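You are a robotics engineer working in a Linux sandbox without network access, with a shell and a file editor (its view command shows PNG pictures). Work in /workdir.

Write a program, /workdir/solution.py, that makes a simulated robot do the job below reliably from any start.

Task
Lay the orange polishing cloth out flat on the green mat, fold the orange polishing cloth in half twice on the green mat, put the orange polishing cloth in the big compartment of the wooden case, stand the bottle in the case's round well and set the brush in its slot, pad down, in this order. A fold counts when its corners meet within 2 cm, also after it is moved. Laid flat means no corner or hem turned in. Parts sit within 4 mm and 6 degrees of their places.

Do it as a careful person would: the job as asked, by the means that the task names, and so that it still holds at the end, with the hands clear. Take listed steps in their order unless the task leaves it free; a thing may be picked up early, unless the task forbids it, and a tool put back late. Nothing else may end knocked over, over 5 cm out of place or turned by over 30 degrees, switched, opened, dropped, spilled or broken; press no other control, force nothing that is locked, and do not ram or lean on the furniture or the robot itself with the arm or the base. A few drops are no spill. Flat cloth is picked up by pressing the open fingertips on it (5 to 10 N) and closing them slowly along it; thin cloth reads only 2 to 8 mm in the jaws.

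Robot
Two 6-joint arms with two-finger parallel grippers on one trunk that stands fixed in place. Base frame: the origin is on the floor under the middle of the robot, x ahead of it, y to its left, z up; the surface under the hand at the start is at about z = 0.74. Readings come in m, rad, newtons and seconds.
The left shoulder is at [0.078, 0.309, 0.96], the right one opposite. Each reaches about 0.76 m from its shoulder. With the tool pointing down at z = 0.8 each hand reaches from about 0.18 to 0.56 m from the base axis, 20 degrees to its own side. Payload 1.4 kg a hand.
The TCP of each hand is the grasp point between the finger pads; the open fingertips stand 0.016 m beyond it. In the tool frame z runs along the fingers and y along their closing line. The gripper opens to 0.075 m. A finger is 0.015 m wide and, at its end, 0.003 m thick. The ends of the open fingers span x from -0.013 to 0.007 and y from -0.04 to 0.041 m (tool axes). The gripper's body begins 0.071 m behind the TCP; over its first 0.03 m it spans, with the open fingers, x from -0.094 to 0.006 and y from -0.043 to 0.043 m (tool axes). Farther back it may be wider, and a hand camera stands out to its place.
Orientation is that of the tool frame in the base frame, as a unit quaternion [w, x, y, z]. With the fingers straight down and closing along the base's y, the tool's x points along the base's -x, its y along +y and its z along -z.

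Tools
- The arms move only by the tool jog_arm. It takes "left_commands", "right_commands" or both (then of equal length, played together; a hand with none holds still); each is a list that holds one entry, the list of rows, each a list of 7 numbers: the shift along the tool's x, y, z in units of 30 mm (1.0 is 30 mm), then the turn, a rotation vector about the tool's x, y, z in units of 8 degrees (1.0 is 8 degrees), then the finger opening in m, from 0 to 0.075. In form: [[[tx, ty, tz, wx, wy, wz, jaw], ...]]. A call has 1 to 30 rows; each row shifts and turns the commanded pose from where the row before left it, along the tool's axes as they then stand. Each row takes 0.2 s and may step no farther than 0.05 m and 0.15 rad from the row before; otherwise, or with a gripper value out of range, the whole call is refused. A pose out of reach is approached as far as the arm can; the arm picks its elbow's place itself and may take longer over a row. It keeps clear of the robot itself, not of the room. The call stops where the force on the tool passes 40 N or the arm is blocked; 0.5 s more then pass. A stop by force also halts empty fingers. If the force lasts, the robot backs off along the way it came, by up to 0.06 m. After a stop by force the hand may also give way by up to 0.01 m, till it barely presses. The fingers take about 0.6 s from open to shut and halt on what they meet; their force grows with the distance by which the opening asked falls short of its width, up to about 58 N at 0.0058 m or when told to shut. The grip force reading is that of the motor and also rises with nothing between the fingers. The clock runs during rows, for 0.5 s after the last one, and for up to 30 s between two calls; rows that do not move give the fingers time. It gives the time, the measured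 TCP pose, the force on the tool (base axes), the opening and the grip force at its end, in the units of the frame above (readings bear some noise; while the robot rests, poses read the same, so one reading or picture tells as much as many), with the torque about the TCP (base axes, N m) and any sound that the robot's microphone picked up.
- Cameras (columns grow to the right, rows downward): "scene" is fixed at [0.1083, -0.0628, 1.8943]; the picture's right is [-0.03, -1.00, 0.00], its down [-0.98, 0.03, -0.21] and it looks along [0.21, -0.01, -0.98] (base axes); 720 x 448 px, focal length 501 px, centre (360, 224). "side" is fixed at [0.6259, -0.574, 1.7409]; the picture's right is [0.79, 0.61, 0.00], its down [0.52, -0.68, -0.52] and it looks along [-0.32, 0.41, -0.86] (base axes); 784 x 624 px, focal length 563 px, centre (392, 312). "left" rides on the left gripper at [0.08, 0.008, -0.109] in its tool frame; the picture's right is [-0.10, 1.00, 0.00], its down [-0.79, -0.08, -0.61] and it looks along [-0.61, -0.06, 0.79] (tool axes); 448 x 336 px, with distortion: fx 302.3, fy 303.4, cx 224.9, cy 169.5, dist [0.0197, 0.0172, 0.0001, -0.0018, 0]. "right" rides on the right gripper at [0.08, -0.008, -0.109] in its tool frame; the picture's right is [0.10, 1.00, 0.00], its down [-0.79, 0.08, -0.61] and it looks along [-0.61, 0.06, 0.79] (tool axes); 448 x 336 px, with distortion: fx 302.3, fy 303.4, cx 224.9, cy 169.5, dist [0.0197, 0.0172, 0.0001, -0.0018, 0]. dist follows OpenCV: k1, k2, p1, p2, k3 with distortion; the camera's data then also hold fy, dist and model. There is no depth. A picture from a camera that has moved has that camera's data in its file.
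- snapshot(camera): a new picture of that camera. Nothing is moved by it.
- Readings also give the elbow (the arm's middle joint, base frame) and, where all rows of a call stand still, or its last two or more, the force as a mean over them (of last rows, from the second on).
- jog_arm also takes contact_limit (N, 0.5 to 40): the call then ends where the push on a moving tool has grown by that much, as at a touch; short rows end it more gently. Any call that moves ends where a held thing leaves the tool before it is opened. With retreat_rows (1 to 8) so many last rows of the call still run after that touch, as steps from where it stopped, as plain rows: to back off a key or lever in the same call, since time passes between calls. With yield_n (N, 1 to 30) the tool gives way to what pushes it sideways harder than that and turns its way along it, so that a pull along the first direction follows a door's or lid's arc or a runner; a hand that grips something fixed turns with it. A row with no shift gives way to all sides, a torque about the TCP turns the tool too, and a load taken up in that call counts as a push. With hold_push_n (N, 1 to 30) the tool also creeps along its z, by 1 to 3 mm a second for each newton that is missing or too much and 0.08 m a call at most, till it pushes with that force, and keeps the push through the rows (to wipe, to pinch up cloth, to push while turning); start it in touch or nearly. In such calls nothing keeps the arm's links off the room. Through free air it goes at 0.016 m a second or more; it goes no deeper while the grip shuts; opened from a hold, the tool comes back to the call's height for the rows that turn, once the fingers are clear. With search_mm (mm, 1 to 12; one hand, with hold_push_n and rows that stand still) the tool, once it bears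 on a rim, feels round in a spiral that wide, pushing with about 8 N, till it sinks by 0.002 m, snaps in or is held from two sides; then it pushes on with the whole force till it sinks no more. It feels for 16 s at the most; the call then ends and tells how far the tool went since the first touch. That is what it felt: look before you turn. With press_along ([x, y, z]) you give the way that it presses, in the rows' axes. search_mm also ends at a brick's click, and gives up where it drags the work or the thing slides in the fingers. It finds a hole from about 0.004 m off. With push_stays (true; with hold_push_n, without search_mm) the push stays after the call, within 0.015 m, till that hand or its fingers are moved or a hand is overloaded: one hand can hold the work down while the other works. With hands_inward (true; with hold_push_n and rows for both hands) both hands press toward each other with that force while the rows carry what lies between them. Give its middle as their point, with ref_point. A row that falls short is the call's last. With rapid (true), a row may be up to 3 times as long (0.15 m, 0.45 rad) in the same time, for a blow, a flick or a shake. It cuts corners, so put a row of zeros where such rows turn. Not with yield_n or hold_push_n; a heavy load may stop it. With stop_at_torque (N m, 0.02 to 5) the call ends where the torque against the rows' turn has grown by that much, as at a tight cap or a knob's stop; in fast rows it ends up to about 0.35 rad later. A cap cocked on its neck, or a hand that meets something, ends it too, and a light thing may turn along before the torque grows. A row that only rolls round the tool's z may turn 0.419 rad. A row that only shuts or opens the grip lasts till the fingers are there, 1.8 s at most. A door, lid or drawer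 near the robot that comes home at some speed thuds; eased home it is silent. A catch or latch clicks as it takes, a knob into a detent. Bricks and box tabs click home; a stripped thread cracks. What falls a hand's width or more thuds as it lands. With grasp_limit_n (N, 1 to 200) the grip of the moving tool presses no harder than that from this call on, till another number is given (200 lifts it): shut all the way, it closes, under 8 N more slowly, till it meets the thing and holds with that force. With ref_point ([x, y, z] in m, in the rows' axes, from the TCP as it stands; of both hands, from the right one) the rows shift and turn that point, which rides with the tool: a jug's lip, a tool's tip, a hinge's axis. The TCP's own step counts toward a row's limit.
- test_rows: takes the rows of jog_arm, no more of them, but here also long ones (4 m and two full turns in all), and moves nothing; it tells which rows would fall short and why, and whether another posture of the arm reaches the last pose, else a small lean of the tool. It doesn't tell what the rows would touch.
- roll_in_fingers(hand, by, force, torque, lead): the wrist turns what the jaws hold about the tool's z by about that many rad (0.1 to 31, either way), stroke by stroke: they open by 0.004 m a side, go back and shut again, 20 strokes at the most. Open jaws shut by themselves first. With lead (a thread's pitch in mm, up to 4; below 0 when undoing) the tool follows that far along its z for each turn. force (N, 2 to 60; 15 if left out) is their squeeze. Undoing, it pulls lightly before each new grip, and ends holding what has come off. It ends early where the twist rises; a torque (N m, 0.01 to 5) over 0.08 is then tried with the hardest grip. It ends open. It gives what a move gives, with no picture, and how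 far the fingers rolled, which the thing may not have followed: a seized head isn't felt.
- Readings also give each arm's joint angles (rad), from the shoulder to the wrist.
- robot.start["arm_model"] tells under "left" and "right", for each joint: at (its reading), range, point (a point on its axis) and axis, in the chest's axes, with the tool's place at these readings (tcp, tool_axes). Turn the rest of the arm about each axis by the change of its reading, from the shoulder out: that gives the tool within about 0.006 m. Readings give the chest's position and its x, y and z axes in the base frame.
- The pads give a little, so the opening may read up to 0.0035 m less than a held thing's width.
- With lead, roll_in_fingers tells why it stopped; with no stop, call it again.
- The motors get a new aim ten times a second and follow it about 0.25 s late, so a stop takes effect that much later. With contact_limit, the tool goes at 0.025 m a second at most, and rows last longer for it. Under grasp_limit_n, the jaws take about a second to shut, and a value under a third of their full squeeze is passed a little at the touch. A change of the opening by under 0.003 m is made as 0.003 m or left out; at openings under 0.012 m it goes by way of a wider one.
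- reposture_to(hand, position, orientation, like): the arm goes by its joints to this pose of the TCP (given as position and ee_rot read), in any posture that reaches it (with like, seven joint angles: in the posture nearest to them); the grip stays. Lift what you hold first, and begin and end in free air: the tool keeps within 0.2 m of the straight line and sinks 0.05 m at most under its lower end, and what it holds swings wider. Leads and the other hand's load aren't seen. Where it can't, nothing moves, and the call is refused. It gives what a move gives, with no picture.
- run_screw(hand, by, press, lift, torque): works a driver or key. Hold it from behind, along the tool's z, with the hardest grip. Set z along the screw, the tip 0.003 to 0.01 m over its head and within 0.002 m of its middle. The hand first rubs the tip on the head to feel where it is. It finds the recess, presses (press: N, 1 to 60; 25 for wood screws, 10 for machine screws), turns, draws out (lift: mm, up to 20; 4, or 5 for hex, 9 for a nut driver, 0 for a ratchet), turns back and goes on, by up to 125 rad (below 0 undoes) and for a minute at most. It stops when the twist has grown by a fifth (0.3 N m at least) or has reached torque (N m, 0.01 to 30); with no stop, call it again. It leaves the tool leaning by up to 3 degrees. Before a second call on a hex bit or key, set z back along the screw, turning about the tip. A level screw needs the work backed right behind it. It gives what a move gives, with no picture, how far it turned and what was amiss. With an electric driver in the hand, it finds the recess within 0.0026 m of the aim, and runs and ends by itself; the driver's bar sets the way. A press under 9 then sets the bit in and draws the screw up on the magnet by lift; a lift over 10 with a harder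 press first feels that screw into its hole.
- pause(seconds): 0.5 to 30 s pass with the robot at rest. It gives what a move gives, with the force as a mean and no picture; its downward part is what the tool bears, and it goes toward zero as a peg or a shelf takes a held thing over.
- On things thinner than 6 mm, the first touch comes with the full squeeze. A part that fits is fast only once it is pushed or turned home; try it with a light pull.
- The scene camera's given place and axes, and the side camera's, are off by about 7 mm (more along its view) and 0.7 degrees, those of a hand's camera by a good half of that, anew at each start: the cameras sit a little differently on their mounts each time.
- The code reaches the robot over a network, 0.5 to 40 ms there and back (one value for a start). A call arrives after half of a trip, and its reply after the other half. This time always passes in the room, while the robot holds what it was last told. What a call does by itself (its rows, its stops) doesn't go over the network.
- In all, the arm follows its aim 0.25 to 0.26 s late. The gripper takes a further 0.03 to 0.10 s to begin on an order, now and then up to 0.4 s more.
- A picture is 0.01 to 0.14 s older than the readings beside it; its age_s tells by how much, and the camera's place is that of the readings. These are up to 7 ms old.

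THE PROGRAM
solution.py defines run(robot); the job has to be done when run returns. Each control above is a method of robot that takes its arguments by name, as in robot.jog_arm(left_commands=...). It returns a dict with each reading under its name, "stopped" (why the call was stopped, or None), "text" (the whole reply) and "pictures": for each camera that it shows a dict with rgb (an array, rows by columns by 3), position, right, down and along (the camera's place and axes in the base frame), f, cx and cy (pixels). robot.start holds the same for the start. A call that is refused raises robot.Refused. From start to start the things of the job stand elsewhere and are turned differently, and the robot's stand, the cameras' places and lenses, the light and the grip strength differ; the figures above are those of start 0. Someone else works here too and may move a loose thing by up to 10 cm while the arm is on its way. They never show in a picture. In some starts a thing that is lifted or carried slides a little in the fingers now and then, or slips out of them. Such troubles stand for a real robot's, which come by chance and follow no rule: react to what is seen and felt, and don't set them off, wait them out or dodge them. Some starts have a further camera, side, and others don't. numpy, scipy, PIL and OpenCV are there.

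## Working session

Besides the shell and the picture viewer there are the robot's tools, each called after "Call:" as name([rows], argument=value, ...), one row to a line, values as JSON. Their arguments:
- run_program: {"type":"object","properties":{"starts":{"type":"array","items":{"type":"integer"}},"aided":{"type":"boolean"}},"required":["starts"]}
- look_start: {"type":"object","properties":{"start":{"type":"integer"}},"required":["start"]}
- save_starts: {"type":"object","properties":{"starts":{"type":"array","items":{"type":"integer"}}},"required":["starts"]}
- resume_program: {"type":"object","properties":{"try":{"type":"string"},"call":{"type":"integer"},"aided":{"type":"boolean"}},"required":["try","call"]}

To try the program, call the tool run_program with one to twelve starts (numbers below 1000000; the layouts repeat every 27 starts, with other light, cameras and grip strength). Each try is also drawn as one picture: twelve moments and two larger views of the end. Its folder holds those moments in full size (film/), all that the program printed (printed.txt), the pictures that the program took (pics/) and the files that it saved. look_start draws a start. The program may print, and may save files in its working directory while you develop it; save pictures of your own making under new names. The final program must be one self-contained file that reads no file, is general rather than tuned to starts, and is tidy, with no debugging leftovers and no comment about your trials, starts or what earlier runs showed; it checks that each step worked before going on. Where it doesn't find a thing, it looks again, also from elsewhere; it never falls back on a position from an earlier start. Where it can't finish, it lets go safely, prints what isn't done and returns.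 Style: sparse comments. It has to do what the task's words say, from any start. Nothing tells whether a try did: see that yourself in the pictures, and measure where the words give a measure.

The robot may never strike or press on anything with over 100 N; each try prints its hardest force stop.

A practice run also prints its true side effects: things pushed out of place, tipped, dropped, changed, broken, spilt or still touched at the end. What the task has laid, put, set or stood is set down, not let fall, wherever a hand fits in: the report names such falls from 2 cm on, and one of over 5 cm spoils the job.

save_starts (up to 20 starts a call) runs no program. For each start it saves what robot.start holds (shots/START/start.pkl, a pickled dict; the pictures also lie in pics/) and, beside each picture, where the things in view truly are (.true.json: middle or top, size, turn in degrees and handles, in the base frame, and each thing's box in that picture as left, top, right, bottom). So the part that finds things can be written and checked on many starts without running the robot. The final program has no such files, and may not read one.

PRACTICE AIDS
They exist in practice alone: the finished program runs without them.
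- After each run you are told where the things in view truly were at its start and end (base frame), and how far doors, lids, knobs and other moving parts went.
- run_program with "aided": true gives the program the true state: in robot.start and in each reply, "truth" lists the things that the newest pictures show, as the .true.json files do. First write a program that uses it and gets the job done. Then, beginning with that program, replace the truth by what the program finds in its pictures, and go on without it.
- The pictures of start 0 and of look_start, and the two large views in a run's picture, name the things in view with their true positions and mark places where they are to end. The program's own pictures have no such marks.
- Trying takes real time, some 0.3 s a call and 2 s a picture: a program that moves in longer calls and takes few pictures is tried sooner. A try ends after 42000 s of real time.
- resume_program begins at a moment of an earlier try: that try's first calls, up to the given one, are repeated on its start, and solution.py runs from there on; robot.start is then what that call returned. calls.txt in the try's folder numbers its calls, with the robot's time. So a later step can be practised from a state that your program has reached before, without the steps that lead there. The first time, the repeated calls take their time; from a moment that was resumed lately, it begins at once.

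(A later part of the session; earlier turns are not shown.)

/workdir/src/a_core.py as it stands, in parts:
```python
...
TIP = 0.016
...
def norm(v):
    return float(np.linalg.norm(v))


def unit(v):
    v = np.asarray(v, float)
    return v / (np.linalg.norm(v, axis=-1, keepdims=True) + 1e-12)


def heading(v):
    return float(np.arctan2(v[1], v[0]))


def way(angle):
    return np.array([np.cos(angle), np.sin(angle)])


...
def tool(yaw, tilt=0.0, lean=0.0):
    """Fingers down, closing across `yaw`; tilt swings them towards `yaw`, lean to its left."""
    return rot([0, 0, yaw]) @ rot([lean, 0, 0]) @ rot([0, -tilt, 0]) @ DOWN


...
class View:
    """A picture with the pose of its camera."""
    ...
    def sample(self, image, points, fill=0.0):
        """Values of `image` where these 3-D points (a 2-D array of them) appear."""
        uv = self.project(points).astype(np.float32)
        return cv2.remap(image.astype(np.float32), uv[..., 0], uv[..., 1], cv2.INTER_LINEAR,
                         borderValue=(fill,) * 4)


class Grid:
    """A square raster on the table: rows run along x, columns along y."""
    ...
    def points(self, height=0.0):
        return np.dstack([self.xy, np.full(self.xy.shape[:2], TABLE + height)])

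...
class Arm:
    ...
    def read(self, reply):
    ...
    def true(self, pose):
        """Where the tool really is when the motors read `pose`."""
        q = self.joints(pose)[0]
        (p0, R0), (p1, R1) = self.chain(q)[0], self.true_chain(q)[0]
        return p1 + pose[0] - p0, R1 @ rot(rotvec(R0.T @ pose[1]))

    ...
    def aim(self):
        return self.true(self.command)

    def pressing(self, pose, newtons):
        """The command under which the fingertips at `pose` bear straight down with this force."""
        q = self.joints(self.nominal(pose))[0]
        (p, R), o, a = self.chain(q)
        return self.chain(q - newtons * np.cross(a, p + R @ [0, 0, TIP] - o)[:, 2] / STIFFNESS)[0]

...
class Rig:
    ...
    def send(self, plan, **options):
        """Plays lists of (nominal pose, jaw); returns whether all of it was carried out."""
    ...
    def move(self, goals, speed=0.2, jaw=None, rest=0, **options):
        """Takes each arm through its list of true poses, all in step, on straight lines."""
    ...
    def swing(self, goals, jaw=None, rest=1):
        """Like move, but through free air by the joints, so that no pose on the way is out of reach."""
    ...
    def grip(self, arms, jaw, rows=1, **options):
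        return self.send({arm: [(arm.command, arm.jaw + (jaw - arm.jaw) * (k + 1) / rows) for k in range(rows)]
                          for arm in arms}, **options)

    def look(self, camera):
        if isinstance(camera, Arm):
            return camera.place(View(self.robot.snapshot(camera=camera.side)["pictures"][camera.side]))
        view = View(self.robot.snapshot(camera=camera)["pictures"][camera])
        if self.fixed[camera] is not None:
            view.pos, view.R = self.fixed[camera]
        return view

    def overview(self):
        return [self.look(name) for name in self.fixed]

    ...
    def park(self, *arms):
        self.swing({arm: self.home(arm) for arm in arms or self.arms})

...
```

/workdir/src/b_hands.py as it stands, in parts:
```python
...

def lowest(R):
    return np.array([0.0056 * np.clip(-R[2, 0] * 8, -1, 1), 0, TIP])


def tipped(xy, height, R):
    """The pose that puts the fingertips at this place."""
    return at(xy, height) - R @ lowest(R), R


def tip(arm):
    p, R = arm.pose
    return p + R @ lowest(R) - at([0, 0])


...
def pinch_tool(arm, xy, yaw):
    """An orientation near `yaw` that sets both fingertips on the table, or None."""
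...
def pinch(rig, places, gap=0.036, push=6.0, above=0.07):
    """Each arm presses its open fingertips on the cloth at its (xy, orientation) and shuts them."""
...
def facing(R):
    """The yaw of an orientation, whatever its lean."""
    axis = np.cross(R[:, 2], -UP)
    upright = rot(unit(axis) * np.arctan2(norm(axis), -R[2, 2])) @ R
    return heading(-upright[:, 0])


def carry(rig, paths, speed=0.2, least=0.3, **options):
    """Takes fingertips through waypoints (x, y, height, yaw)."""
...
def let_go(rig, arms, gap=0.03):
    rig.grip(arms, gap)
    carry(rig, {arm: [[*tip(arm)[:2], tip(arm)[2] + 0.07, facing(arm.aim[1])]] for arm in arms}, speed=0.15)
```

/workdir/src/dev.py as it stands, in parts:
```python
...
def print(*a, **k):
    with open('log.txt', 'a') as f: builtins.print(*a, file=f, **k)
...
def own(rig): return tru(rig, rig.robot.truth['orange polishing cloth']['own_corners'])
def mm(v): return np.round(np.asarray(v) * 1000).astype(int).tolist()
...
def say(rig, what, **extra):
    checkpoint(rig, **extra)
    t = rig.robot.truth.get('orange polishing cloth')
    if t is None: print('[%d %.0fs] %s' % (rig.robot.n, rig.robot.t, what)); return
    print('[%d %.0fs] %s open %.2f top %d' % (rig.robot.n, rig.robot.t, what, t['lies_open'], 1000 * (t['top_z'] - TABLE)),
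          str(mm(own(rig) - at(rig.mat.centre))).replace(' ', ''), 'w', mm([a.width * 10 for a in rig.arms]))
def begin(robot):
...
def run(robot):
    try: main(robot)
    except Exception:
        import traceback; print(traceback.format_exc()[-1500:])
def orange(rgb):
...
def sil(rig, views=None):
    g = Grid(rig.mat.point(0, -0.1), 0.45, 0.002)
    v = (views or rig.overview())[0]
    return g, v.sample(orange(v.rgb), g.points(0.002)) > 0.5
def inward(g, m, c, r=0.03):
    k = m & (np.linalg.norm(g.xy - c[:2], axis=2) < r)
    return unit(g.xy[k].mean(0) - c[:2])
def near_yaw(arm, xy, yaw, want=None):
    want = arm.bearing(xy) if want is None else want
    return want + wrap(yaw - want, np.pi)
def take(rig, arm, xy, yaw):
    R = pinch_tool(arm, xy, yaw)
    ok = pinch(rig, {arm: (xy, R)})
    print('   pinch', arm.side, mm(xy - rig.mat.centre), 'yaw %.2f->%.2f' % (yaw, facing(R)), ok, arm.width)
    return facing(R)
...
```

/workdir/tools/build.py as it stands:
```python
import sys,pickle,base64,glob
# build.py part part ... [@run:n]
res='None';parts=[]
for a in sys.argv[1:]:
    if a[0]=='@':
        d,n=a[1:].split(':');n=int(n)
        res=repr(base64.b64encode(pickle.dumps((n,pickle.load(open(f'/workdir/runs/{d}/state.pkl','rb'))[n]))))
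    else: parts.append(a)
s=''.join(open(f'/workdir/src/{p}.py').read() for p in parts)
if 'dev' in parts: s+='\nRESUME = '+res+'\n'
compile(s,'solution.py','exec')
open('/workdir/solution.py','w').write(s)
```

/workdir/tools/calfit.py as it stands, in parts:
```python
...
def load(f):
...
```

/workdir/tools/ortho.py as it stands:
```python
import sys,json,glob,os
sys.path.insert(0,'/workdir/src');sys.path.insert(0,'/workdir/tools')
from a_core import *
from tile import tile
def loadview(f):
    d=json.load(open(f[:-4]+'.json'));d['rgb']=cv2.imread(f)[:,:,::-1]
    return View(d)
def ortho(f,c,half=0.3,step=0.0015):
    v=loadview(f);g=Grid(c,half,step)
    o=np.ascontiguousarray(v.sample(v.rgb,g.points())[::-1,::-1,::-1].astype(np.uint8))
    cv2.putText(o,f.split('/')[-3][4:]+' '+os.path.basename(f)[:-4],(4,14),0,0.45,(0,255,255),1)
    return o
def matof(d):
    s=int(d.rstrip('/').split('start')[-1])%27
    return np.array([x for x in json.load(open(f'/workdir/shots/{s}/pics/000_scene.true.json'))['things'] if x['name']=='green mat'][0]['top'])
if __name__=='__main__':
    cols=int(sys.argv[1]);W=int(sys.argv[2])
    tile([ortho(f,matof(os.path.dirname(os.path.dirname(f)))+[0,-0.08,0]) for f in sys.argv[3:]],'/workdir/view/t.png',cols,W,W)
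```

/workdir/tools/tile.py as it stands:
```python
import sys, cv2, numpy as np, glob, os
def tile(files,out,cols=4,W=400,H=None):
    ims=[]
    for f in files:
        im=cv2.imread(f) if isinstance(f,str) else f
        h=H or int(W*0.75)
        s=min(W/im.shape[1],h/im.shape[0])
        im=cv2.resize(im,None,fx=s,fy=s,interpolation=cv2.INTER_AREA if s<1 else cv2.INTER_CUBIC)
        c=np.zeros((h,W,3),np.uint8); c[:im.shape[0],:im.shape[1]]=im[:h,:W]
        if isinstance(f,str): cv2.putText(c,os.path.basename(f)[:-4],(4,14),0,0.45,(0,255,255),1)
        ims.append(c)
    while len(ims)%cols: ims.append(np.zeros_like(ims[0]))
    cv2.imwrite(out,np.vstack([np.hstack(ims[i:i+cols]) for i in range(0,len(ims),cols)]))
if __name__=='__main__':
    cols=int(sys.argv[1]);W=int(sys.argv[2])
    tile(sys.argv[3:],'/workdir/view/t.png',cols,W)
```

View /workdir/view/t.png

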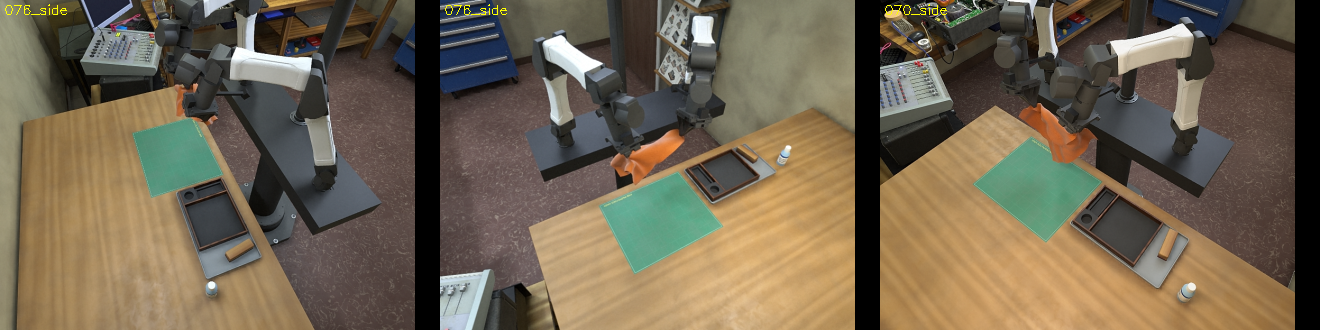

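```bash
cd /workdir && cat > src/exp6.py <<'E'
def lay(rig, yl, yr, span=0.225, sign=1):
    M = rig.mat.point; Ll, Rr = rig.arms
    def both(x, h, span=span, y=0.02): return {Ll: [[*M(x, y + span / 2), h, yl]], Rr: [[*M(x, y - span / 2), h, yr]]}
    carry(rig, both(-0.08 * sign, 0.27, span - 0.02))
    carry(rig, both(-0.13 * sign, 0.27), rest=3)
    rig.overview(); say(rig, 'hang %.3f' % norm(tip(Ll) - tip(Rr)))
    carry(rig, both(-0.17 * sign, 0.235))
    carry(rig, both(0.10 * sign, 0.01), speed=0.15)
    let_go(rig, [Ll, Rr]); rig.park()
    rig.overview(); say(rig, 'flat')
def take_two(rig, pair, turn, inset=0.022, **kw):
    O = own(rig); mid = O.mean(0); places = {}
    for arm, k in zip(rig.arms, pair):
        b = unit((mid - O[k])[:2]); xy = O[k][:2] + b * inset
        yaw = near_yaw(arm, xy, heading(b) + turn * arm.sign, -0.4 * arm.sign)
        places[arm] = xy, pinch_tool(arm, xy, yaw)
    ok = pinch(rig, places, **kw)
    print('   two', ok, [(round(facing(R), 2), a.width) for a, (xy, R) in places.items()])
def near_pair(rig):
    O = own(rig); k = np.argsort(O[:, 0])[:2]
    return sorted(k, key=lambda i: -O[i, 1])
def main(robot):
    rig = begin(robot); M = rig.mat.point
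    Ll, Rr = rig.arms
    g, m = sil(rig)
    C = own(rig)[0]; b = inward(g, m, C); P = C[:2] + b * 0.022
    take(rig, Rr, P, near_yaw(Rr, P, heading(b) + np.pi / 2))
    say(rig, 'D')
    lay(rig, 0, 0)
    take_two(rig, near_pair(rig), np.pi / 2)
    lay(rig, -0.8, 0.8)
    take_two(rig, near_pair(rig), 0)
    lay(rig, -0.8, 0.8)
    take_two(rig, near_pair(rig), -np.pi / 4, inset=0.026)
    lay(rig, -1.5, 1.5)
E
python3 tools/build.py a_core b_hands dev exp6 @012_start6:74
```

```text
(no output)
```

Call:
resume_program(try="runs/012_start6", call=74, aided=true)

```text
start 6: the program ran to its end; ended at 181 s after 60 calls; force stops 0; side effects: none; picture: runs/013_start6/film.png
truly, at the start (base frame, m): orange polishing cloth middle [0.467, -0.399, 0.757], its own corners [[0.415, -0.306, 0.741], [0.476, -0.368, 0.741], [0.572, -0.44, 0.741], [0.403, -0.442, 0.741]], 30% lying open; green mat top [0.475, -0.105, 0.74], turned -90.0 degrees; big compartment of the wooden case top [0.435, 0.248, 0.75], turned -90.0 degrees; cleaner bottle middle [0.499, 0.487, 0.789], turned 25.0 degrees; record brush middle [0.399, 0.382, 0.76], turned -81.0 degrees; cleaning job tray middle [0.435, 0.26, 0.747], turned -90.0 degrees; wooden case middle [0.435, 0.218, 0.758], turned -90.0 degrees
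truly, at the end (base frame, m): orange polishing cloth middle [0.488, -0.173, 0.749], its own corners [[0.479, -0.185, 0.764], [0.359, -0.114, 0.741], [0.383, -0.19, 0.745], [0.572, -0.235, 0.741]], 44% lying open; green mat top [0.475, -0.105, 0.74], turned -90.0 degrees; big compartment of the wooden case top [0.435, 0.248, 0.75], turned -90.0 degrees; cleaner bottle middle [0.499, 0.487, 0.789], turned 25.0 degrees; record brush middle [0.399, 0.382, 0.76], turned -81.0 degrees; cleaning job tray middle [0.435, 0.26, 0.747], turned -90.0 degrees; wooden case middle [0.435, 0.218, 0.758], turned -90.0 degrees; channel one fader middle [0.434, -0.747, 0.789], slid to 0.0 (shut 0.0, open 0.07); channel two fader middle [0.431, -0.778, 0.789], slid to 0.008 (shut 0.0, open 0.07)
truly, parts that move: channel one fader slides from 0 (shut) to 70 (open) mm: 0 at the start, 0 to 0 on the way, 0 at the end; channel two fader slides from 0 (shut) to 70 (open) mm: 8 at the start, 8 to 8 on the way, 8 at the end; channel three fader slides from 0 (shut) to 70 (open) mm: 4 at the start, 4 to 4 on the way, 4 at the end; channel four fader slides from 0 (shut) to 70 (open) mm: 0 at the start, 0 to 0 on the way, 0 at the end; channel five fader slides from 0 (shut) to 70 (open) mm: 8 at the start, 8 to 8 on the way, 8 at the end
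```

```bash
cd /workdir && d=$(ls -d runs/013*) && cat $d/log.txt | cut -c1-200; python3 tools/ortho.py 4 300 $(ls $d/pics/*_scene.png | tail -8)
```

```text
   pinch right [-96, 15] yaw 1.33->1.33 False 0.0
[81 103s] D open 0.65 top 37 [[-115,19,1],[83,124,23],[57,-65,1],[-6,-104,8]] w [18, 0]
[85 108s] hang 0.224 open 0.24 top 282 [[-111,171,83],[-123,130,266],[-120,158,52],[-195,54,15]] w [18, 0]
[92 118s] flat open 0.40 top 37 [[-90,197,1],[118,139,1],[-74,190,1],[-118,32,9]] w [299, 299]
   two False [(0.71, 0.0), (-0.62, 0.0018)]
[101 132s] hang 0.225 open 0.16 top 304 [[-189,-91,171],[-135,-56,36],[-130,-104,61],[-101,-154,263]] w [0, 18]
[108 142s] flat open 0.44 top 35 [[1,-80,23],[-116,-9,1],[-92,-85,5],[97,-130,1]] w [299, 299]
   ! 109 left hand out of reach, approached as far as the arm can: row 18 (row 18: the arm would meet the other arm; short by 0.013 m and 0.017 rad)
   ! stopped 109 stopped in row 18 (left hand): the arm was blocked (arm near the other arm); the commanded pose is now the measured one
   ! 110 right hand out of reach, approached as far as the arm can: row 3 (row 3: the arm would meet the other arm; short by 0.01 m and 0.017 rad)
   two False [(-0.65, 0.0359), (0.14, 0.0359)]
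[114 152s] hang 0.225 open 0.44 top 35 [[1,-80,23],[-116,-9,1],[-92,-85,5],[97,-130,1]] w [359, 359]
[121 162s] flat open 0.44 top 34 [[3,-79,23],[-116,-9,1],[-92,-85,5],[97,-130,1]] w [299, 299]
   ! 122 left hand out of reach, approached as far as the arm can: row 18 (row 18: the arm would meet the other arm; short by 0.011 m and 0.035 rad)
   ! stopped 122 stopped in row 19 (left hand): the arm was blocked (arm near the other arm); the commanded pose is now the measured one
   ! 123 left hand out of reach, approached as far as the arm can: row 2 (row 2: the arm would meet the other arm; short by 0.017 m and 0.035 rad)
   ! 123 right hand out of reach, approached as far as the arm can: row 2 (row 2: the arm would meet the other arm; short by 0.007 m and 0.017 rad)
   two False [(-1.43, 0.0359), (0.93, 0.0359)]
[127 171s] hang 0.227 open 0.44 top 34 [[3,-79,23],[-116,-9,1],[-92,-85,5],[97,-130,1]] w [359, 359]
[134 181s] flat open 0.44 top 32 [[4,-80,24],[-116,-9,1],[-92,-85,5],[97,-130,1]] w [299, 299]
```

View /workdir/view/t.png

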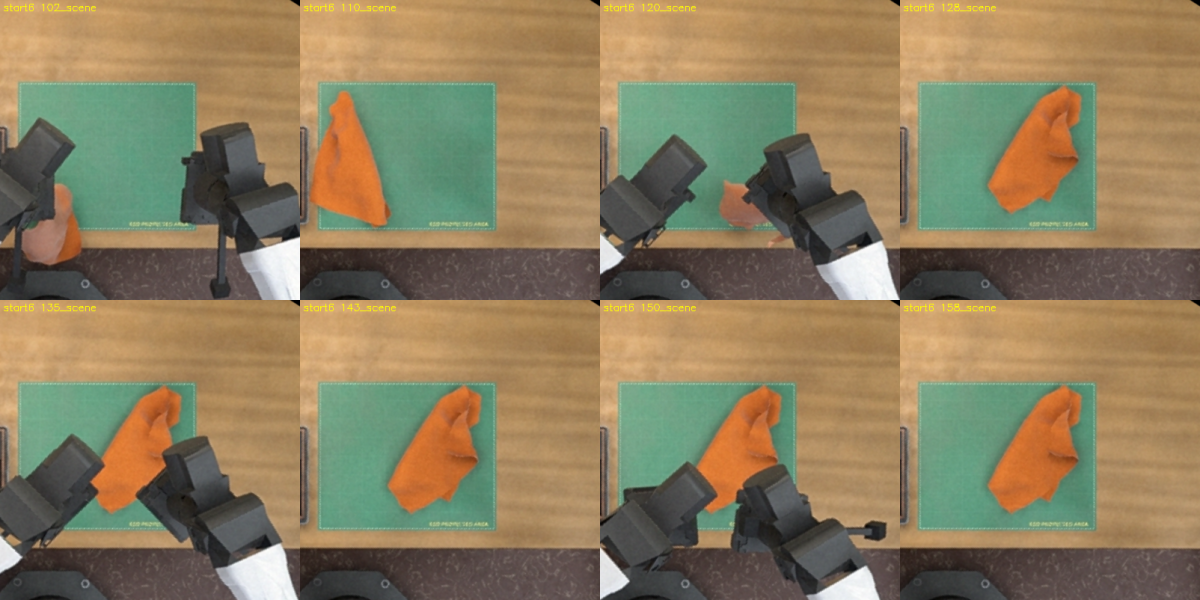

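```bash
cd /workdir && cat > src/exp7.py <<'E'
def trial(rig, arm, k, turn, inset, gap, push, rows, tilt=0.0, look=False):
    O = own(rig); C = O[k]
    b = unit((O[1] - C)[:2]); b = way(heading(b) - np.pi / 4); xy = C[:2] + b * inset
    yaw = near_yaw(arm, xy, heading(b) + turn); R = tool(yaw, tilt)
    rig.move({arm: [tipped(xy, 0.03, R), tipped(xy, 0.008, R)]}, speed=0.15, jaw=gap)
    pose = tipped(xy, 0, R)
    rig.send({arm: [(arm.pressing(pose, f), gap) for f in np.linspace(0, push, 4)]})
    d, f = arm.pose[0] - pose[0], arm.force
    if look: rig.look(arm)
    rig.grip([arm], 0, rows=rows)
    if look: rig.look(arm)
    w = arm.width
    rig.move({arm: tipped(xy, 0.008, R)}, speed=0.1)
    print('turn %.2f inset %.3f gap %.3f push %d rows %d tilt %.1f' % (turn, inset, gap, push, rows, tilt), mm(d), f[2], '->', w, arm.width, end=' ')
    rig.grip([arm], 0.03)
    rig.move({arm: tipped(xy, 0.04, R)}, speed=0.15)
    rig.look(arm); print(mm(own(rig)[k] - C))
def main(robot):
    rig = begin(robot); M = rig.mat.point
    Ll, Rr = rig.arms
    let_go(rig, [Ll]); rig.park(Ll)
    rig.swing({Rr: tipped(own(rig)[0], 0.06, tool(0.5))}); rig.overview()
    h = np.pi / 2
    for i, a in enumerate([(h, 0.022, 0.036, 6, 1), (h, 0.022, 0.036, 10, 1), (h, 0.022, 0.036, 6, 6), (h, 0.028, 0.036, 6, 1), (h, 0.035, 0.036, 6, 1),
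              (h, 0.022, 0.024, 6, 1), (h, 0.015, 0.036, 6, 1), (0, 0.022, 0.036, 6, 1), (0, 0.022, 0.024, 6, 1), (0, 0.015, 0.036, 6, 1), (0, 0.022, 0.036, 3, 1),
              (h / 2, 0.022, 0.036, 6, 1), (h / 2, 0.03, 0.036, 6, 1), (h / 2, 0.022, 0.024, 6, 1), (0, 0.022, 0.036, 6, 1, 0.5), (0, 0.03, 0.02, 6, 1)]):
        trial(rig, Rr, 0, *a, look=i in (0, 3, 7, 9))
E
python3 tools/build.py a_core b_hands dev exp7 @012_start6:74
```

```text
(no output)
```

Call:
resume_program(try="runs/012_start6", call=74, aided=true)

```text
start 6: the program ran to its end; ended at 204 s after 114 calls; force stops 0; side effects: none; picture: runs/014_start6/film.png
truly, at the start (base frame, m): orange polishing cloth middle [0.467, -0.399, 0.757], its own corners [[0.415, -0.306, 0.741], [0.476, -0.368, 0.741], [0.572, -0.44, 0.741], [0.403, -0.442, 0.741]], 30% lying open; green mat top [0.475, -0.105, 0.74], turned -90.0 degrees; big compartment of the wooden case top [0.435, 0.248, 0.75], turned -90.0 degrees; cleaner bottle middle [0.499, 0.487, 0.789], turned 25.0 degrees; record brush middle [0.399, 0.382, 0.76], turned -81.0 degrees; cleaning job tray middle [0.435, 0.26, 0.747], turned -90.0 degrees; wooden case middle [0.435, 0.218, 0.758], turned -90.0 degrees
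truly, at the end (base frame, m): orange polishing cloth middle [0.431, -0.115, 0.748], its own corners [[0.274, -0.142, 0.762], [0.429, 0.037, 0.741], [0.503, -0.169, 0.744], [0.409, -0.224, 0.751]], 65% lying open; green mat top [0.475, -0.105, 0.74], turned -90.0 degrees; big compartment of the wooden case top [0.435, 0.248, 0.75], turned -90.0 degrees; cleaner bottle middle [0.499, 0.487, 0.789], turned 25.0 degrees; record brush middle [0.399, 0.382, 0.76], turned -81.0 degrees; cleaning job tray middle [0.435, 0.26, 0.747], turned -90.0 degrees; wooden case middle [0.435, 0.218, 0.758], turned -90.0 degrees
truly, parts that move: channel one fader slides from 0 (shut) to 70 (open) mm: 0 at the start, 0 to 0 on the way, 0 at the end; channel two fader slides from 0 (shut) to 70 (open) mm: 8 at the start, 8 to 8 on the way, 8 at the end
```

```bash
cd /workdir && d=$(ls -d runs/014*) && cat $d/log.txt | cut -c1-200; python3 tools/tile.py 3 400 $(ls $d/pics/*_right.png | tail -24 | sed -n '1,3p;6,8p;12,14p;16,18p')
```

```text
turn 1.57 inset 0.022 gap 0.036 push 6 rows 1 tilt 0.0 [1, 1, 1] 6.0 -> 0.0 0.0 [-6, -1, 0]
turn 1.57 inset 0.022 gap 0.036 push 10 rows 1 tilt 0.0 [2, 0, 0] 11.1 -> 0.0016 0.0016 [-12, -2, 0]
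turn 1.57 inset 0.022 gap 0.036 push 6 rows 6 tilt 0.0 [1, -1, 1] 7.2 -> 0.0021 0.0021 [-12, -1, 0]
turn 1.57 inset 0.028 gap 0.036 push 6 rows 1 tilt 0.0 [2, 1, 1] 8.2 -> 0.0 0.0 [-10, -6, 0]
turn 1.57 inset 0.035 gap 0.036 push 6 rows 1 tilt 0.0 [0, 1, 1] 6.3 -> 0.0018 0.0016 [-1, -4, 0]
turn 1.57 inset 0.022 gap 0.024 push 6 rows 1 tilt 0.0 [0, 1, 1] 7.7 -> 0.0 0.0 [-9, 2, 0]
turn 1.57 inset 0.015 gap 0.036 push 6 rows 1 tilt 0.0 [3, 1, 1] 7.0 -> 0.0 0.0 [-12, 0, 0]
turn 0.00 inset 0.022 gap 0.036 push 6 rows 1 tilt 0.0 [1, 0, 1] 6.7 -> 0.0018 0.0018 [-11, -5, 8]
turn 0.00 inset 0.022 gap 0.024 push 6 rows 1 tilt 0.0 [2, 0, 1] 6.3 -> 0.0018 0.0018 [-4, -6, 1]
turn 0.00 inset 0.015 gap 0.036 push 6 rows 1 tilt 0.0 [3, -1, 1] 8.3 -> 0.0018 0.0018 [-6, -6, 0]
turn 0.00 inset 0.022 gap 0.036 push 3 rows 1 tilt 0.0 [1, 3, 0] 5.5 -> 0.0018 0.0018 [-2, -11, 10]
turn 0.79 inset 0.022 gap 0.036 push 6 rows 1 tilt 0.0 [2, 0, 1] 8.6 -> 0.0021 0.0021 [-5, -2, -6]
turn 0.79 inset 0.030 gap 0.036 push 6 rows 1 tilt 0.0 [1, 1, 1] 8.4 -> 0.0021 0.0021 [2, -7, 7]
turn 0.79 inset 0.022 gap 0.024 push 6 rows 1 tilt 0.0 [3, 1, 1] 7.0 -> 0.0021 0.0021 [4, -8, 1]
   ! 187 right hand out of reach, approached as far as the arm can: row 7 (row 7: the arm would meet the robot's body; short by 0.001 m and 0.07 rad)
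Traceback (most recent call last):
  File "solution.py", line 686, in run
    try: main(robot)
         ~~~~^^^^^^^
  File "solution.py", line 736, in main
    trial(rig, Rr, 0, *a, look=i in (0, 3, 7, 9))
    ~~~~~^^^^^^^^^^^^^^^^^^^^^^^^^^^^^^^^^^^^^^^^
  File "solution.py", line 716, in trial
    rig.send({arm: [(arm.pressing(pose, f), gap) for f in np.linspace(0, push, 4)]})
    ~~~~~~~~^^^^^^^^^^^^^^^^^^^^^^^^^^^^^^^^^^^^^^^^^^^^^^^^^^^^^^^^^^^^^^^^^^^^^^^^
  File "solution.py", line 434, in send
    self.reply = reply = self.robot.jog_arm(**commands, **options)
                         ~~~~~~~~~~~~~~~~~~^^^^^^^^^^^^^^^^^^^^^^^
  File "solution.py", line 650, in f
    r = getattr(s.r, k)(**kw); s.n += 1; s.note(r)
Refused: row 1 steps farther than a row can; nothing moved
```

View /workdir/view/t.png

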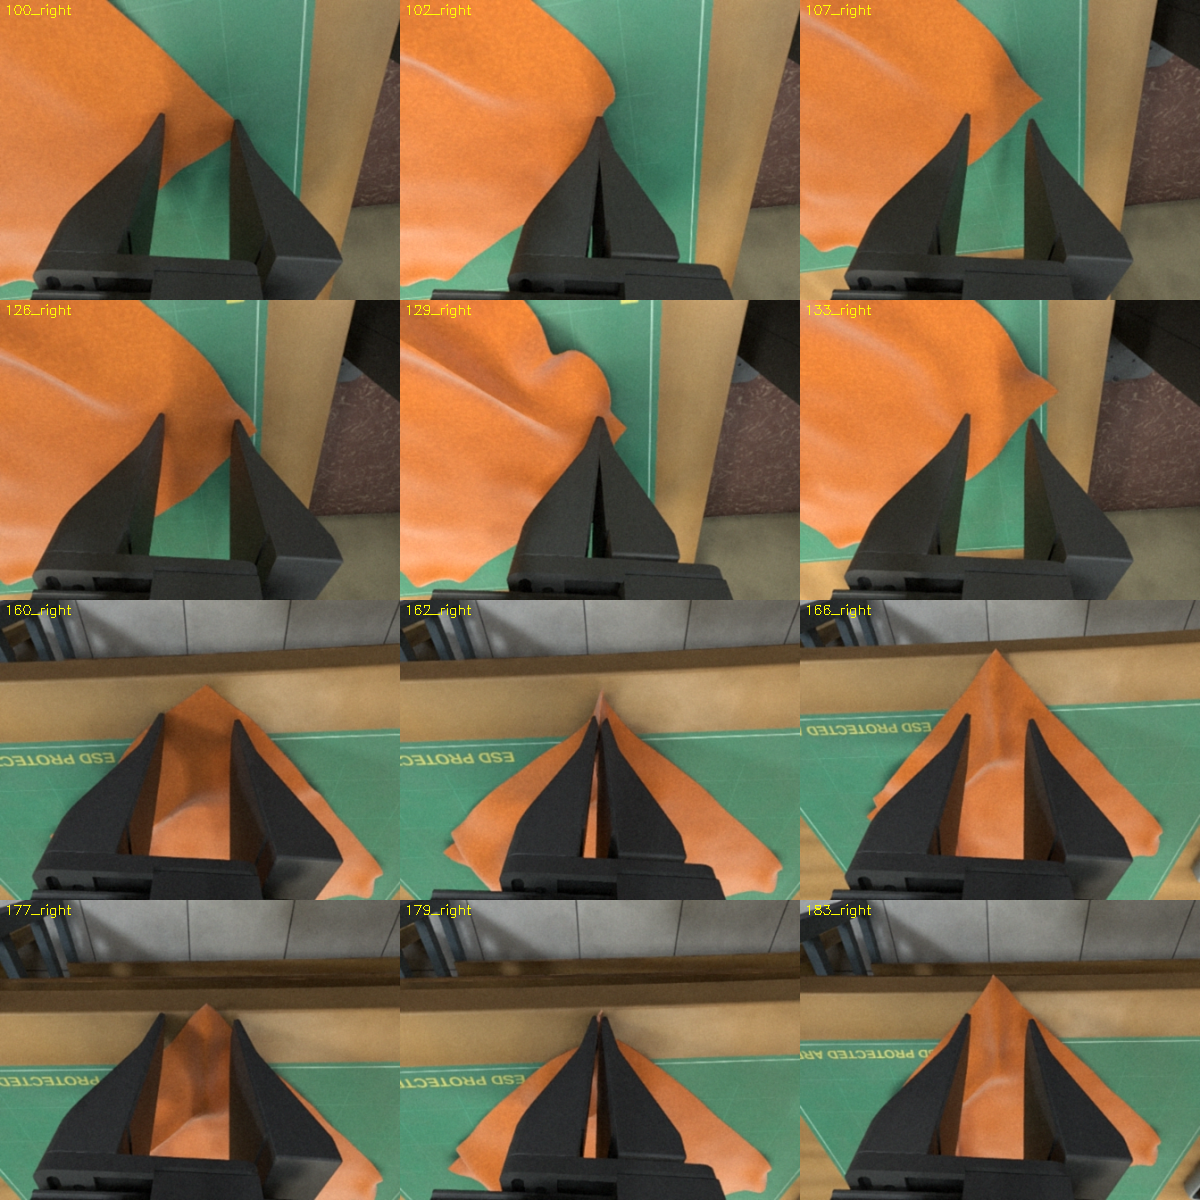

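```bash
cd /workdir && python3 - <<'E'
s=open('src/b_hands.py').read()
s=s.replace('''def lowest(R):
    return np.array([0.0056 * np.clip(-R[2, 0] * 8, -1, 1), 0, TIP])


''','')
s=s.replace('lowest(R)','POINT').replace("HULL = ","POINT = np.array([0.005, 0, TIP])\nHULL = ")
open('src/b_hands.py','w').write(s)
s=open('src/dev.py').read()
s=s.replace("print(traceback.format_exc()[-1500:])","print('EXC', traceback.format_exc().strip().split('\\n')[-1], [(f.name, f.lineno) for f in traceback.extract_tb(__import__('sys').exc_info()[2])][1:-2])")
open('src/dev.py','w').write(s)
E
cat > src/exp6.py <<'E'
def lay(rig, yl, yr, span=0.225, sign=1):
    M = rig.mat.point; Ll, Rr = rig.arms
    def both(x, h, span=span, y=0.02): return {Ll: [[*M(x, y + span / 2), h, yl]], Rr: [[*M(x, y - span / 2), h, yr]]}
    carry(rig, both(-0.08 * sign, 0.27, span - 0.02))
    carry(rig, both(-0.13 * sign, 0.27), rest=3)
    rig.overview(); say(rig, 'hang %.3f' % norm(tip(Ll) - tip(Rr)))
    carry(rig, both(-0.17 * sign, 0.235))
    carry(rig, both(0.11 * sign, 0.01), speed=0.15)
    let_go(rig, [Ll, Rr]); rig.park()
    rig.overview(); say(rig, 'flat')
def take_two(rig, pair, turn, inset=0.02, **kw):
    O = own(rig); mid = O.mean(0); places = {}
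    for arm, k in zip(rig.arms, pair):
        b = unit((mid - O[k])[:2]); xy = O[k][:2] + b * inset
        yaw = near_yaw(arm, xy, heading(b) + turn * arm.sign, -0.4 * arm.sign)
        places[arm] = xy, pinch_tool(arm, xy, yaw)
    ok = pinch(rig, places, **kw)
    print('   two', ok, [(round(facing(R), 2), a.width) for a, (xy, R) in places.items()])
    assert ok
def near_pair(rig):
    O = own(rig); k = np.argsort(O[:, 0])[:2]
    return sorted(k, key=lambda i: -O[i, 1])
def main(robot):
    rig = begin(robot); M = rig.mat.point
    Ll, Rr = rig.arms
    let_go(rig, [Ll]); rig.park(Ll)
    g, m = sil(rig)
    for arm, k in ((Ll, 1), (Rr, 0)):
        C = own(rig)[k]; b = inward(g, m, C); P = C[:2] + b * 0.02
        take(rig, arm, P, near_yaw(arm, P, heading(b)))
    say(rig, 'D')
    lay(rig, -0.8, 0.8)
    take_two(rig, near_pair(rig), np.pi / 4, inset=0.022)
    lay(rig, 0, 0)
    take_two(rig, near_pair(rig), 0.3, inset=0.02)
    lay(rig, -1.6, 1.6)
E
python3 tools/build.py a_core b_hands dev exp6 @012_start6:74
```

```text
(no output)
```

Call:
resume_program(try="runs/012_start6", call=74, aided=true)

```text
start 6: the program ran to its end; ended at 175 s after 47 calls; force stops 0; side effects: care cloth is still touched; picture: runs/015_start6/film.png
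truly, at the start (base frame, m): orange polishing cloth middle [0.467, -0.399, 0.757], its own corners [[0.415, -0.306, 0.741], [0.476, -0.368, 0.741], [0.572, -0.44, 0.741], [0.403, -0.442, 0.741]], 30% lying open; green mat top [0.475, -0.105, 0.74], turned -90.0 degrees; big compartment of the wooden case top [0.435, 0.248, 0.75], turned -90.0 degrees; cleaner bottle middle [0.499, 0.487, 0.789], turned 25.0 degrees; record brush middle [0.399, 0.382, 0.76], turned -81.0 degrees; cleaning job tray middle [0.435, 0.26, 0.747], turned -90.0 degrees; wooden case middle [0.435, 0.218, 0.758], turned -90.0 degrees
truly, at the end (base frame, m): orange polishing cloth middle [0.56, -0.08, 0.753], its own corners [[0.534, -0.192, 0.763], [0.55, -0.079, 0.771], [0.568, 0.01, 0.748], [0.56, -0.147, 0.744]], 28% lying open; green mat top [0.475, -0.105, 0.74], turned -90.0 degrees; big compartment of the wooden case top [0.435, 0.248, 0.75], turned -90.0 degrees; cleaner bottle middle [0.499, 0.487, 0.789], turned 25.0 degrees; record brush middle [0.399, 0.382, 0.76], turned -81.0 degrees; wooden case middle [0.435, 0.218, 0.758], turned -90.0 degrees; cleaning job tray middle [0.435, 0.26, 0.747], turned -90.0 degrees
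truly, parts that move: channel one fader slides from 0 (shut) to 70 (open) mm: 0 at the start, 0 to 0 on the way, 0 at the end; channel two fader slides from 0 (shut) to 70 (open) mm: 8 at the start, 8 to 8 on the way, 8 at the end
```

```bash
cd /workdir && d=$(ls -d runs/015*) && cat $d/log.txt | cut -c1-200; python3 tools/tile.py 3 420 $(ls $d/pics/*_side.png | tail -6 | sed -n '1p;3p;5p') $(ls $d/pics/*_side.png | tail -6 | sed -n '2p;4p;6p')
```

```text
   ! stopped 84 stopped in row 3 (left hand): the held thing left the tool; the commanded pose is now the measured one
   pinch left [89, 124] yaw -1.94->-1.54 False 0.0
   pinch right [-100, 22] yaw -0.78->-0.78 True 0.0016
[89 114s] D open 0.65 top 28 [[-115,32,6],[99,155,1],[58,-61,1],[-5,-103,7]] w [0, 16]
[93 121s] hang 0.225 open 0.15 top 280 [[-132,-113,270],[-142,-88,36],[-33,-38,4],[-115,-109,84]] w [0, 13]
[100 136s] flat open 0.27 top 49 [[128,-114,12],[-93,-65,1],[23,-39,1],[-50,-103,1]] w [299, 304]
   two True [(1.13, 0.0021), (-0.37, 0.0018)]
[109 155s] hang 0.060 open 0.16 top 326 [[-63,-94,184],[-120,43,277],[-67,95,153],[-119,-18,278]] w [39, 18]
[116 165s] flat open 0.28 top 37 [[83,-90,5],[78,40,24],[82,112,10],[104,-48,10]] w [302, 296]
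   ! stopped 117 stopped in row 17 (left hand): the arm was blocked (arm near the other arm); the commanded pose is now the measured one
   two False [(-1.23, 0.0), (1.51, 0.0013)]
EXC AssertionError []
```

View /workdir/view/t.png

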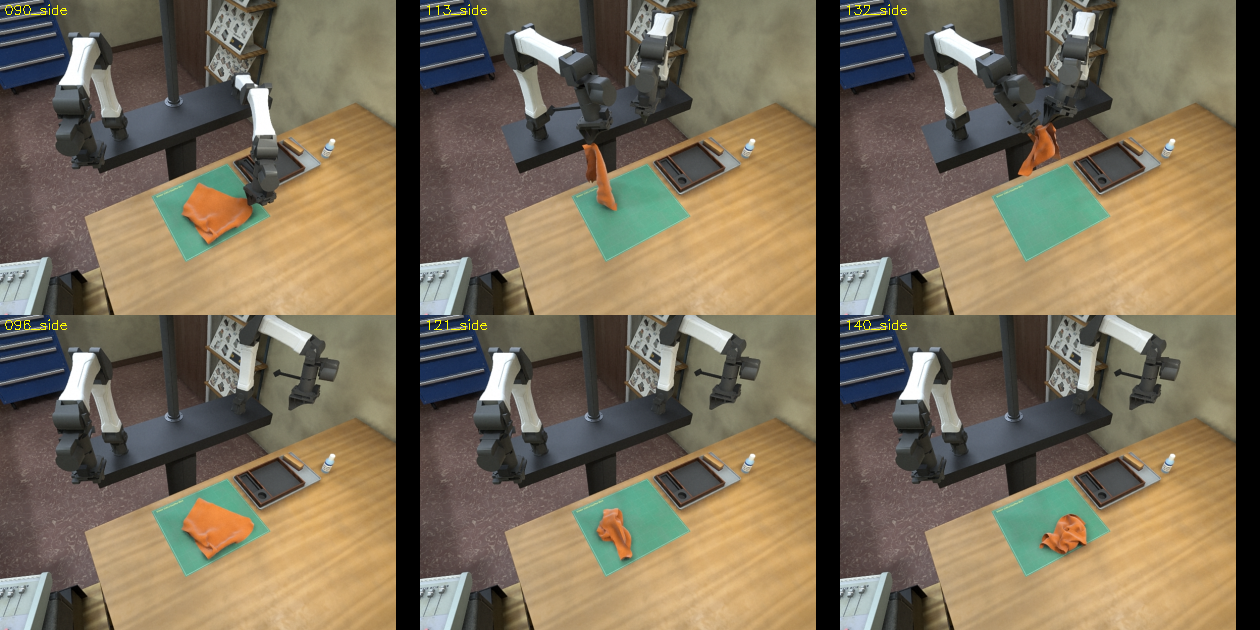

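```bash
cd /workdir && cat > src/exp7.py <<'E'
def trial(rig, arm, k, home, turn, inset, gap, push, rows, tilt, look=False):
    O = own(rig); C = O[k]
    b = unit((O[1 - k] - C)[:2]); b = way(heading(b) + (np.pi / 4 if k else -np.pi / 4)); xy = C[:2] + b * inset
    yaw = near_yaw(arm, xy, heading(b)) + turn; R = tool(yaw, tilt)
    if not rig.move({arm: [tipped(xy, 0.03, R), tipped(xy, 0.008, R)]}, speed=0.15, jaw=gap): return
    pose = tipped(xy, 0, R)
    rig.send({arm: [(arm.pressing(pose, f), gap) for f in np.linspace(0, push, 4)]})
    d, f = arm.pose[0] - pose[0], arm.force
    if look: rig.look(arm)
    rig.grip([arm], 0, rows=rows)
    if look: rig.look(arm)
    w = arm.width
    ok = rig.move({arm: [tipped(xy, 0.04, R), tipped(home + b * inset, 0.008, R)]}, speed=0.15)
    print(arm.side[0], 'turn %.2f inset %.3f gap %.3f push %d rows %d tilt %.1f' % (turn, inset, gap, push, rows, tilt), mm(d), f[2], '->', w, arm.width, '' if arm.width > 0.0007 else 'FAIL')
    rig.grip([arm], 0.03)
    rig.move({arm: (arm.aim[0] + [0, 0, 0.035], R)}, speed=0.15)
    rig.look(arm)
def main(robot):
    rig = begin(robot); M = rig.mat.point
    Ll, Rr = rig.arms
    carry(rig, {Ll: [[*M(0.03, 0.16), 0.01, -1.0]]})
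    let_go(rig, [Ll]); rig.overview()
    home = own(rig)[1][:2]
    i = 0
    for tilt in (0.6, 0.3):
        for inset, gap in [(0.02, 0.036), (0.026, 0.03), (0.026, 0.02), (0.033, 0.036)]:
            for turn, push, rows in [(0, 6, 1), (0.5, 6, 1), (0.5, 9, 4)]:
                trial(rig, Ll, 1, home, turn, inset, gap, push, rows, tilt, look=i in (0, 1, 4)); i += 1
E
python3 tools/build.py a_core b_hands dev exp7 @012_start6:74
```

```text
(no output)
```

Call:
resume_program(try="runs/012_start6", call=74, aided=true)

```text
start 6: the program ran to its end; ended at 193 s after 83 calls; force stops 0; side effects: none; picture: runs/016_start6/film.png
truly, at the start (base frame, m): orange polishing cloth middle [0.467, -0.399, 0.757], its own corners [[0.415, -0.306, 0.741], [0.476, -0.368, 0.741], [0.572, -0.44, 0.741], [0.403, -0.442, 0.741]], 30% lying open; green mat top [0.475, -0.105, 0.74], turned -90.0 degrees; big compartment of the wooden case top [0.435, 0.248, 0.75], turned -90.0 degrees; cleaner bottle middle [0.499, 0.487, 0.789], turned 25.0 degrees; record brush middle [0.399, 0.382, 0.76], turned -81.0 degrees; cleaning job tray middle [0.435, 0.26, 0.747], turned -90.0 degrees; wooden case middle [0.435, 0.218, 0.758], turned -90.0 degrees
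truly, at the end (base frame, m): orange polishing cloth middle [0.497, -0.015, 0.746], its own corners [[0.331, 0.017, 0.741], [0.539, 0.074, 0.741], [0.54, -0.075, 0.742], [0.494, -0.168, 0.754]], 69% lying open; green mat top [0.475, -0.105, 0.74], turned -90.0 degrees; big compartment of the wooden case top [0.435, 0.248, 0.75], turned -90.0 degrees; cleaner bottle middle [0.499, 0.487, 0.789], turned 25.0 degrees; record brush middle [0.399, 0.382, 0.76], turned -81.0 degrees; wooden case middle [0.435, 0.218, 0.758], turned -90.0 degrees; cleaning job tray middle [0.435, 0.26, 0.747], turned -90.0 degrees; channel one fader middle [0.434, -0.747, 0.789], slid to 0.0 (shut 0.0, open 0.07); channel two fader middle [0.431, -0.778, 0.789], slid to 0.008 (shut 0.0, open 0.07)
truly, parts that move: channel one fader slides from 0 (shut) to 70 (open) mm: 0 at the start, 0 to 0 on the way, 0 at the end; channel two fader slides from 0 (shut) to 70 (open) mm: 8 at the start, 8 to 8 on the way, 8 at the end
```

```bash
cd /workdir && d=$(ls -d runs/016*) && cat $d/log.txt | cut -c1-140; python3 tools/tile.py 3 330 $(ls $d/pics/*_left.png | tail -30 | sed -n '1,6p;9,11p')
```

```text
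l turn 0.00 inset 0.020 gap 0.036 push 6 rows 1 tilt 0.6 [-1, -1, 0] 5.6 -> 0.0031 0.0016 
l turn 0.50 inset 0.020 gap 0.036 push 6 rows 1 tilt 0.6 [-3, 1, 0] 7.5 -> 0.0013 0.0013 
l turn 0.50 inset 0.020 gap 0.036 push 9 rows 4 tilt 0.6 [-2, 0, -1] 10.5 -> 0.0021 0.0021 
l turn 0.00 inset 0.026 gap 0.030 push 6 rows 1 tilt 0.6 [-1, 0, 0] 6.6 -> 0.0029 0.0026 
l turn 0.50 inset 0.026 gap 0.030 push 6 rows 1 tilt 0.6 [-3, -1, 0] 6.1 -> 0.0026 0.0026 
   ! stopped 123 stopped in row 3 (left hand): the held thing left the tool; the commanded pose is now the measured one
l turn 0.50 inset 0.026 gap 0.030 push 9 rows 4 tilt 0.6 [-2, 0, -1] 10.5 -> 0.0075 0.0023 
l turn 0.00 inset 0.026 gap 0.020 push 6 rows 1 tilt 0.6 [-4, 3, 0] 10.0 -> 0.0018 0.0018 
   ! 135 left hand out of reach, approached as far as the arm can: row 3 (row 3: joint 4 at its end (1 is at the shoulder); short by 0.001 m
   ! 136 left hand out of reach, approached as far as the arm can: row 1 (row 1: joint 4 at its end (1 is at the shoulder); short by 0.001 m
l turn 0.00 inset 0.033 gap 0.036 push 6 rows 1 tilt 0.6 [-17, 6, 2] 5.6 -> 0.0013 0.0013 
   ! 144 left hand out of reach, approached as far as the arm can: row 2 (row 2: joint 4 at its end (1 is at the shoulder); short by 0.002 m
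   ! 145 left hand out of reach, approached as far as the arm can: row 1 (row 1: joint 4 at its end (1 is at the shoulder); short by 0.002 m
   ! 146 left hand out of reach, approached as far as the arm can: row 1 (row 1: joint 4 at its end (1 is at the shoulder); short by 0.002 m
   ! 147 left hand out of reach, approached as far as the arm can: row 1 (row 1: joint 4, 6 at its end (1 is at the shoulder); short by 0.00
   ! 148 left hand out of reach, approached as far as the arm can: row 1 (row 1: joint 4, 6 at its end (1 is at the shoulder); short by 0.00
   ! 149 left hand out of reach, approached as far as the arm can: row 1 (row 1: joint 4, 6 at its end (1 is at the shoulder); short by 0.00
   ! 150 left hand out of reach, approached as far as the arm can: row 1 (row 1: joint 4, 6 at its end (1 is at the shoulder); short by 0.00
   ! 151 left hand out of reach, approached as far as the arm can: row 1 (row 1: joint 4, 6 at its end (1 is at the shoulder); short by 0.00
   ! 152 left hand out of reach, approached as far as the arm can: row 1 (row 1: joint 4, 6 at its end (1 is at the shoulder); short by 0.00
   ! 153 left hand out of reach, approached as far as the arm can: row 1 (row 1: joint 4, 6 at its end (1 is at the shoulder); short by 0.00
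   ! 154 left hand out of reach, approached as far as the arm can: row 1 (row 1: joint 4, 6 at its end (1 is at the shoulder); short by 0.00
   ! 155 left hand out of reach, approached as far as the arm can: row 1 (row 1: joint 4, 6 at its end (1 is at the shoulder); short by 0.00
   ! 156 left hand out of reach, approached as far as the arm can: row 1 (row 1: joint 4, 6 at its end (1 is at the shoulder); short by 0.00
   ! 157 left hand out of reach, approached as far as the arm can: row 1 (row 1: joint 4, 6 at its end (1 is at the shoulder); short by 0.00
```

View /workdir/view/t.png

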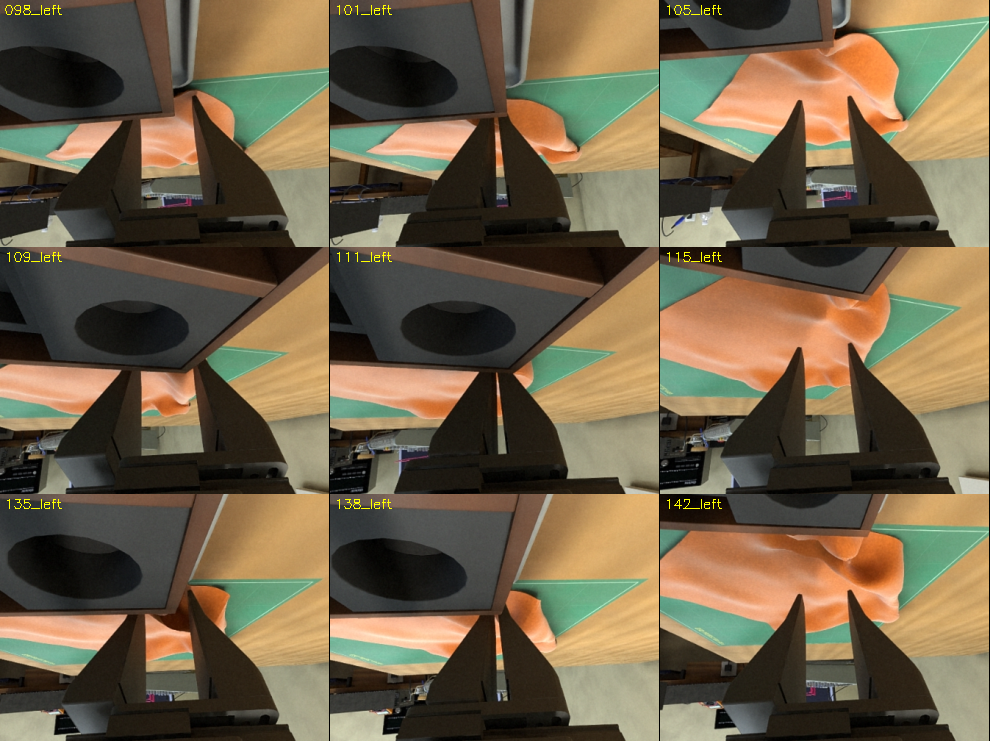

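```bash
cd /workdir && cat > tools/col.py <<'E'
import sys,pickle,json,glob
sys.path.insert(0,'/workdir/src');sys.path.insert(0,'/workdir/tools')
from a_core import *
from ortho import loadview
np.set_printoptions(precision=2,suppress=True,linewidth=170)
def chroma(rgb):
    l=np.log(cv2.GaussianBlur(rgb.astype(np.float32),(0,0),0.8)+4)
    return np.dstack([l[...,0]-l[...,1],l[...,1]-l[...,2],l[...,0]])
out=[]
canvas=np.zeros((500,1300,3),np.uint8)
for s in range(40):
    d=pickle.load(open(f'/workdir/shots/{s}/start.pkl','rb'))
    t={x['name']:x for x in json.load(open(f'/workdir/shots/{s}/pics/000_scene.true.json'))['things']}
    m=np.array(t['green mat']['top']);c=np.array(t['orange polishing cloth']['centre'])
    for cam in ('scene','side'):
        v=View(d['pictures'][cam]);C=chroma(v.rgb)
        g=Grid(m[:2]+[0.1,-0.1],0.3,0.003);S=v.sample(C,g.points(),np.nan)
        loc=g.xy-m[:2]
        wood=S[(loc[...,0]>0.19)&(loc[...,0]<0.33)&(loc[...,1]>-0.35)&(loc[...,1]<0.2)];wood=wood[np.isfinite(wood[:,0])]
        w=np.median(wood,0)
        g2=Grid(c,0.035,0.003);cl=v.sample(C,g2.points(0.02)).reshape(-1,3)
        g3=Grid(m[:2]+[-0.23,-0.25],0.03,0.003);fl=v.sample(C,g3.points()).reshape(-1,3)
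        g4=Grid(m,0.1,0.005);mt=v.sample(C,g4.points()).reshape(-1,3)
        out.append(np.r_[w,np.median(cl,0)-w])
        for P,col in ((wood[::20],(0,200,255)),(cl,(0,0,255)),(fl,(255,0,255)),(mt,(0,255,0))):
            for p in P-w:
                if np.isfinite(p[0]):
                    cv2.circle(canvas,(int(400+p[0]*400),int(250-p[1]*250)),0,col);cv2.circle(canvas,(int(1050+p[0]*400),int(150-p[2]*200)),0,col)
cv2.imwrite('/workdir/view/t.png',canvas)
print(np.percentile(out,[0,10,50,90,100],axis=0))
E
python3 tools/col.py
```

```text
[[ 0.03  0.13  4.99 -0.   -0.26 -1.13]
 [ 0.17  0.31  5.07  0.28  0.04 -0.17]
 [ 0.22  0.37  5.14  0.35  0.2  -0.07]
 [ 0.27  0.45  5.28  0.39  0.37  0.01]
 [ 0.29  0.47  5.36  0.51  0.44  0.15]]
```

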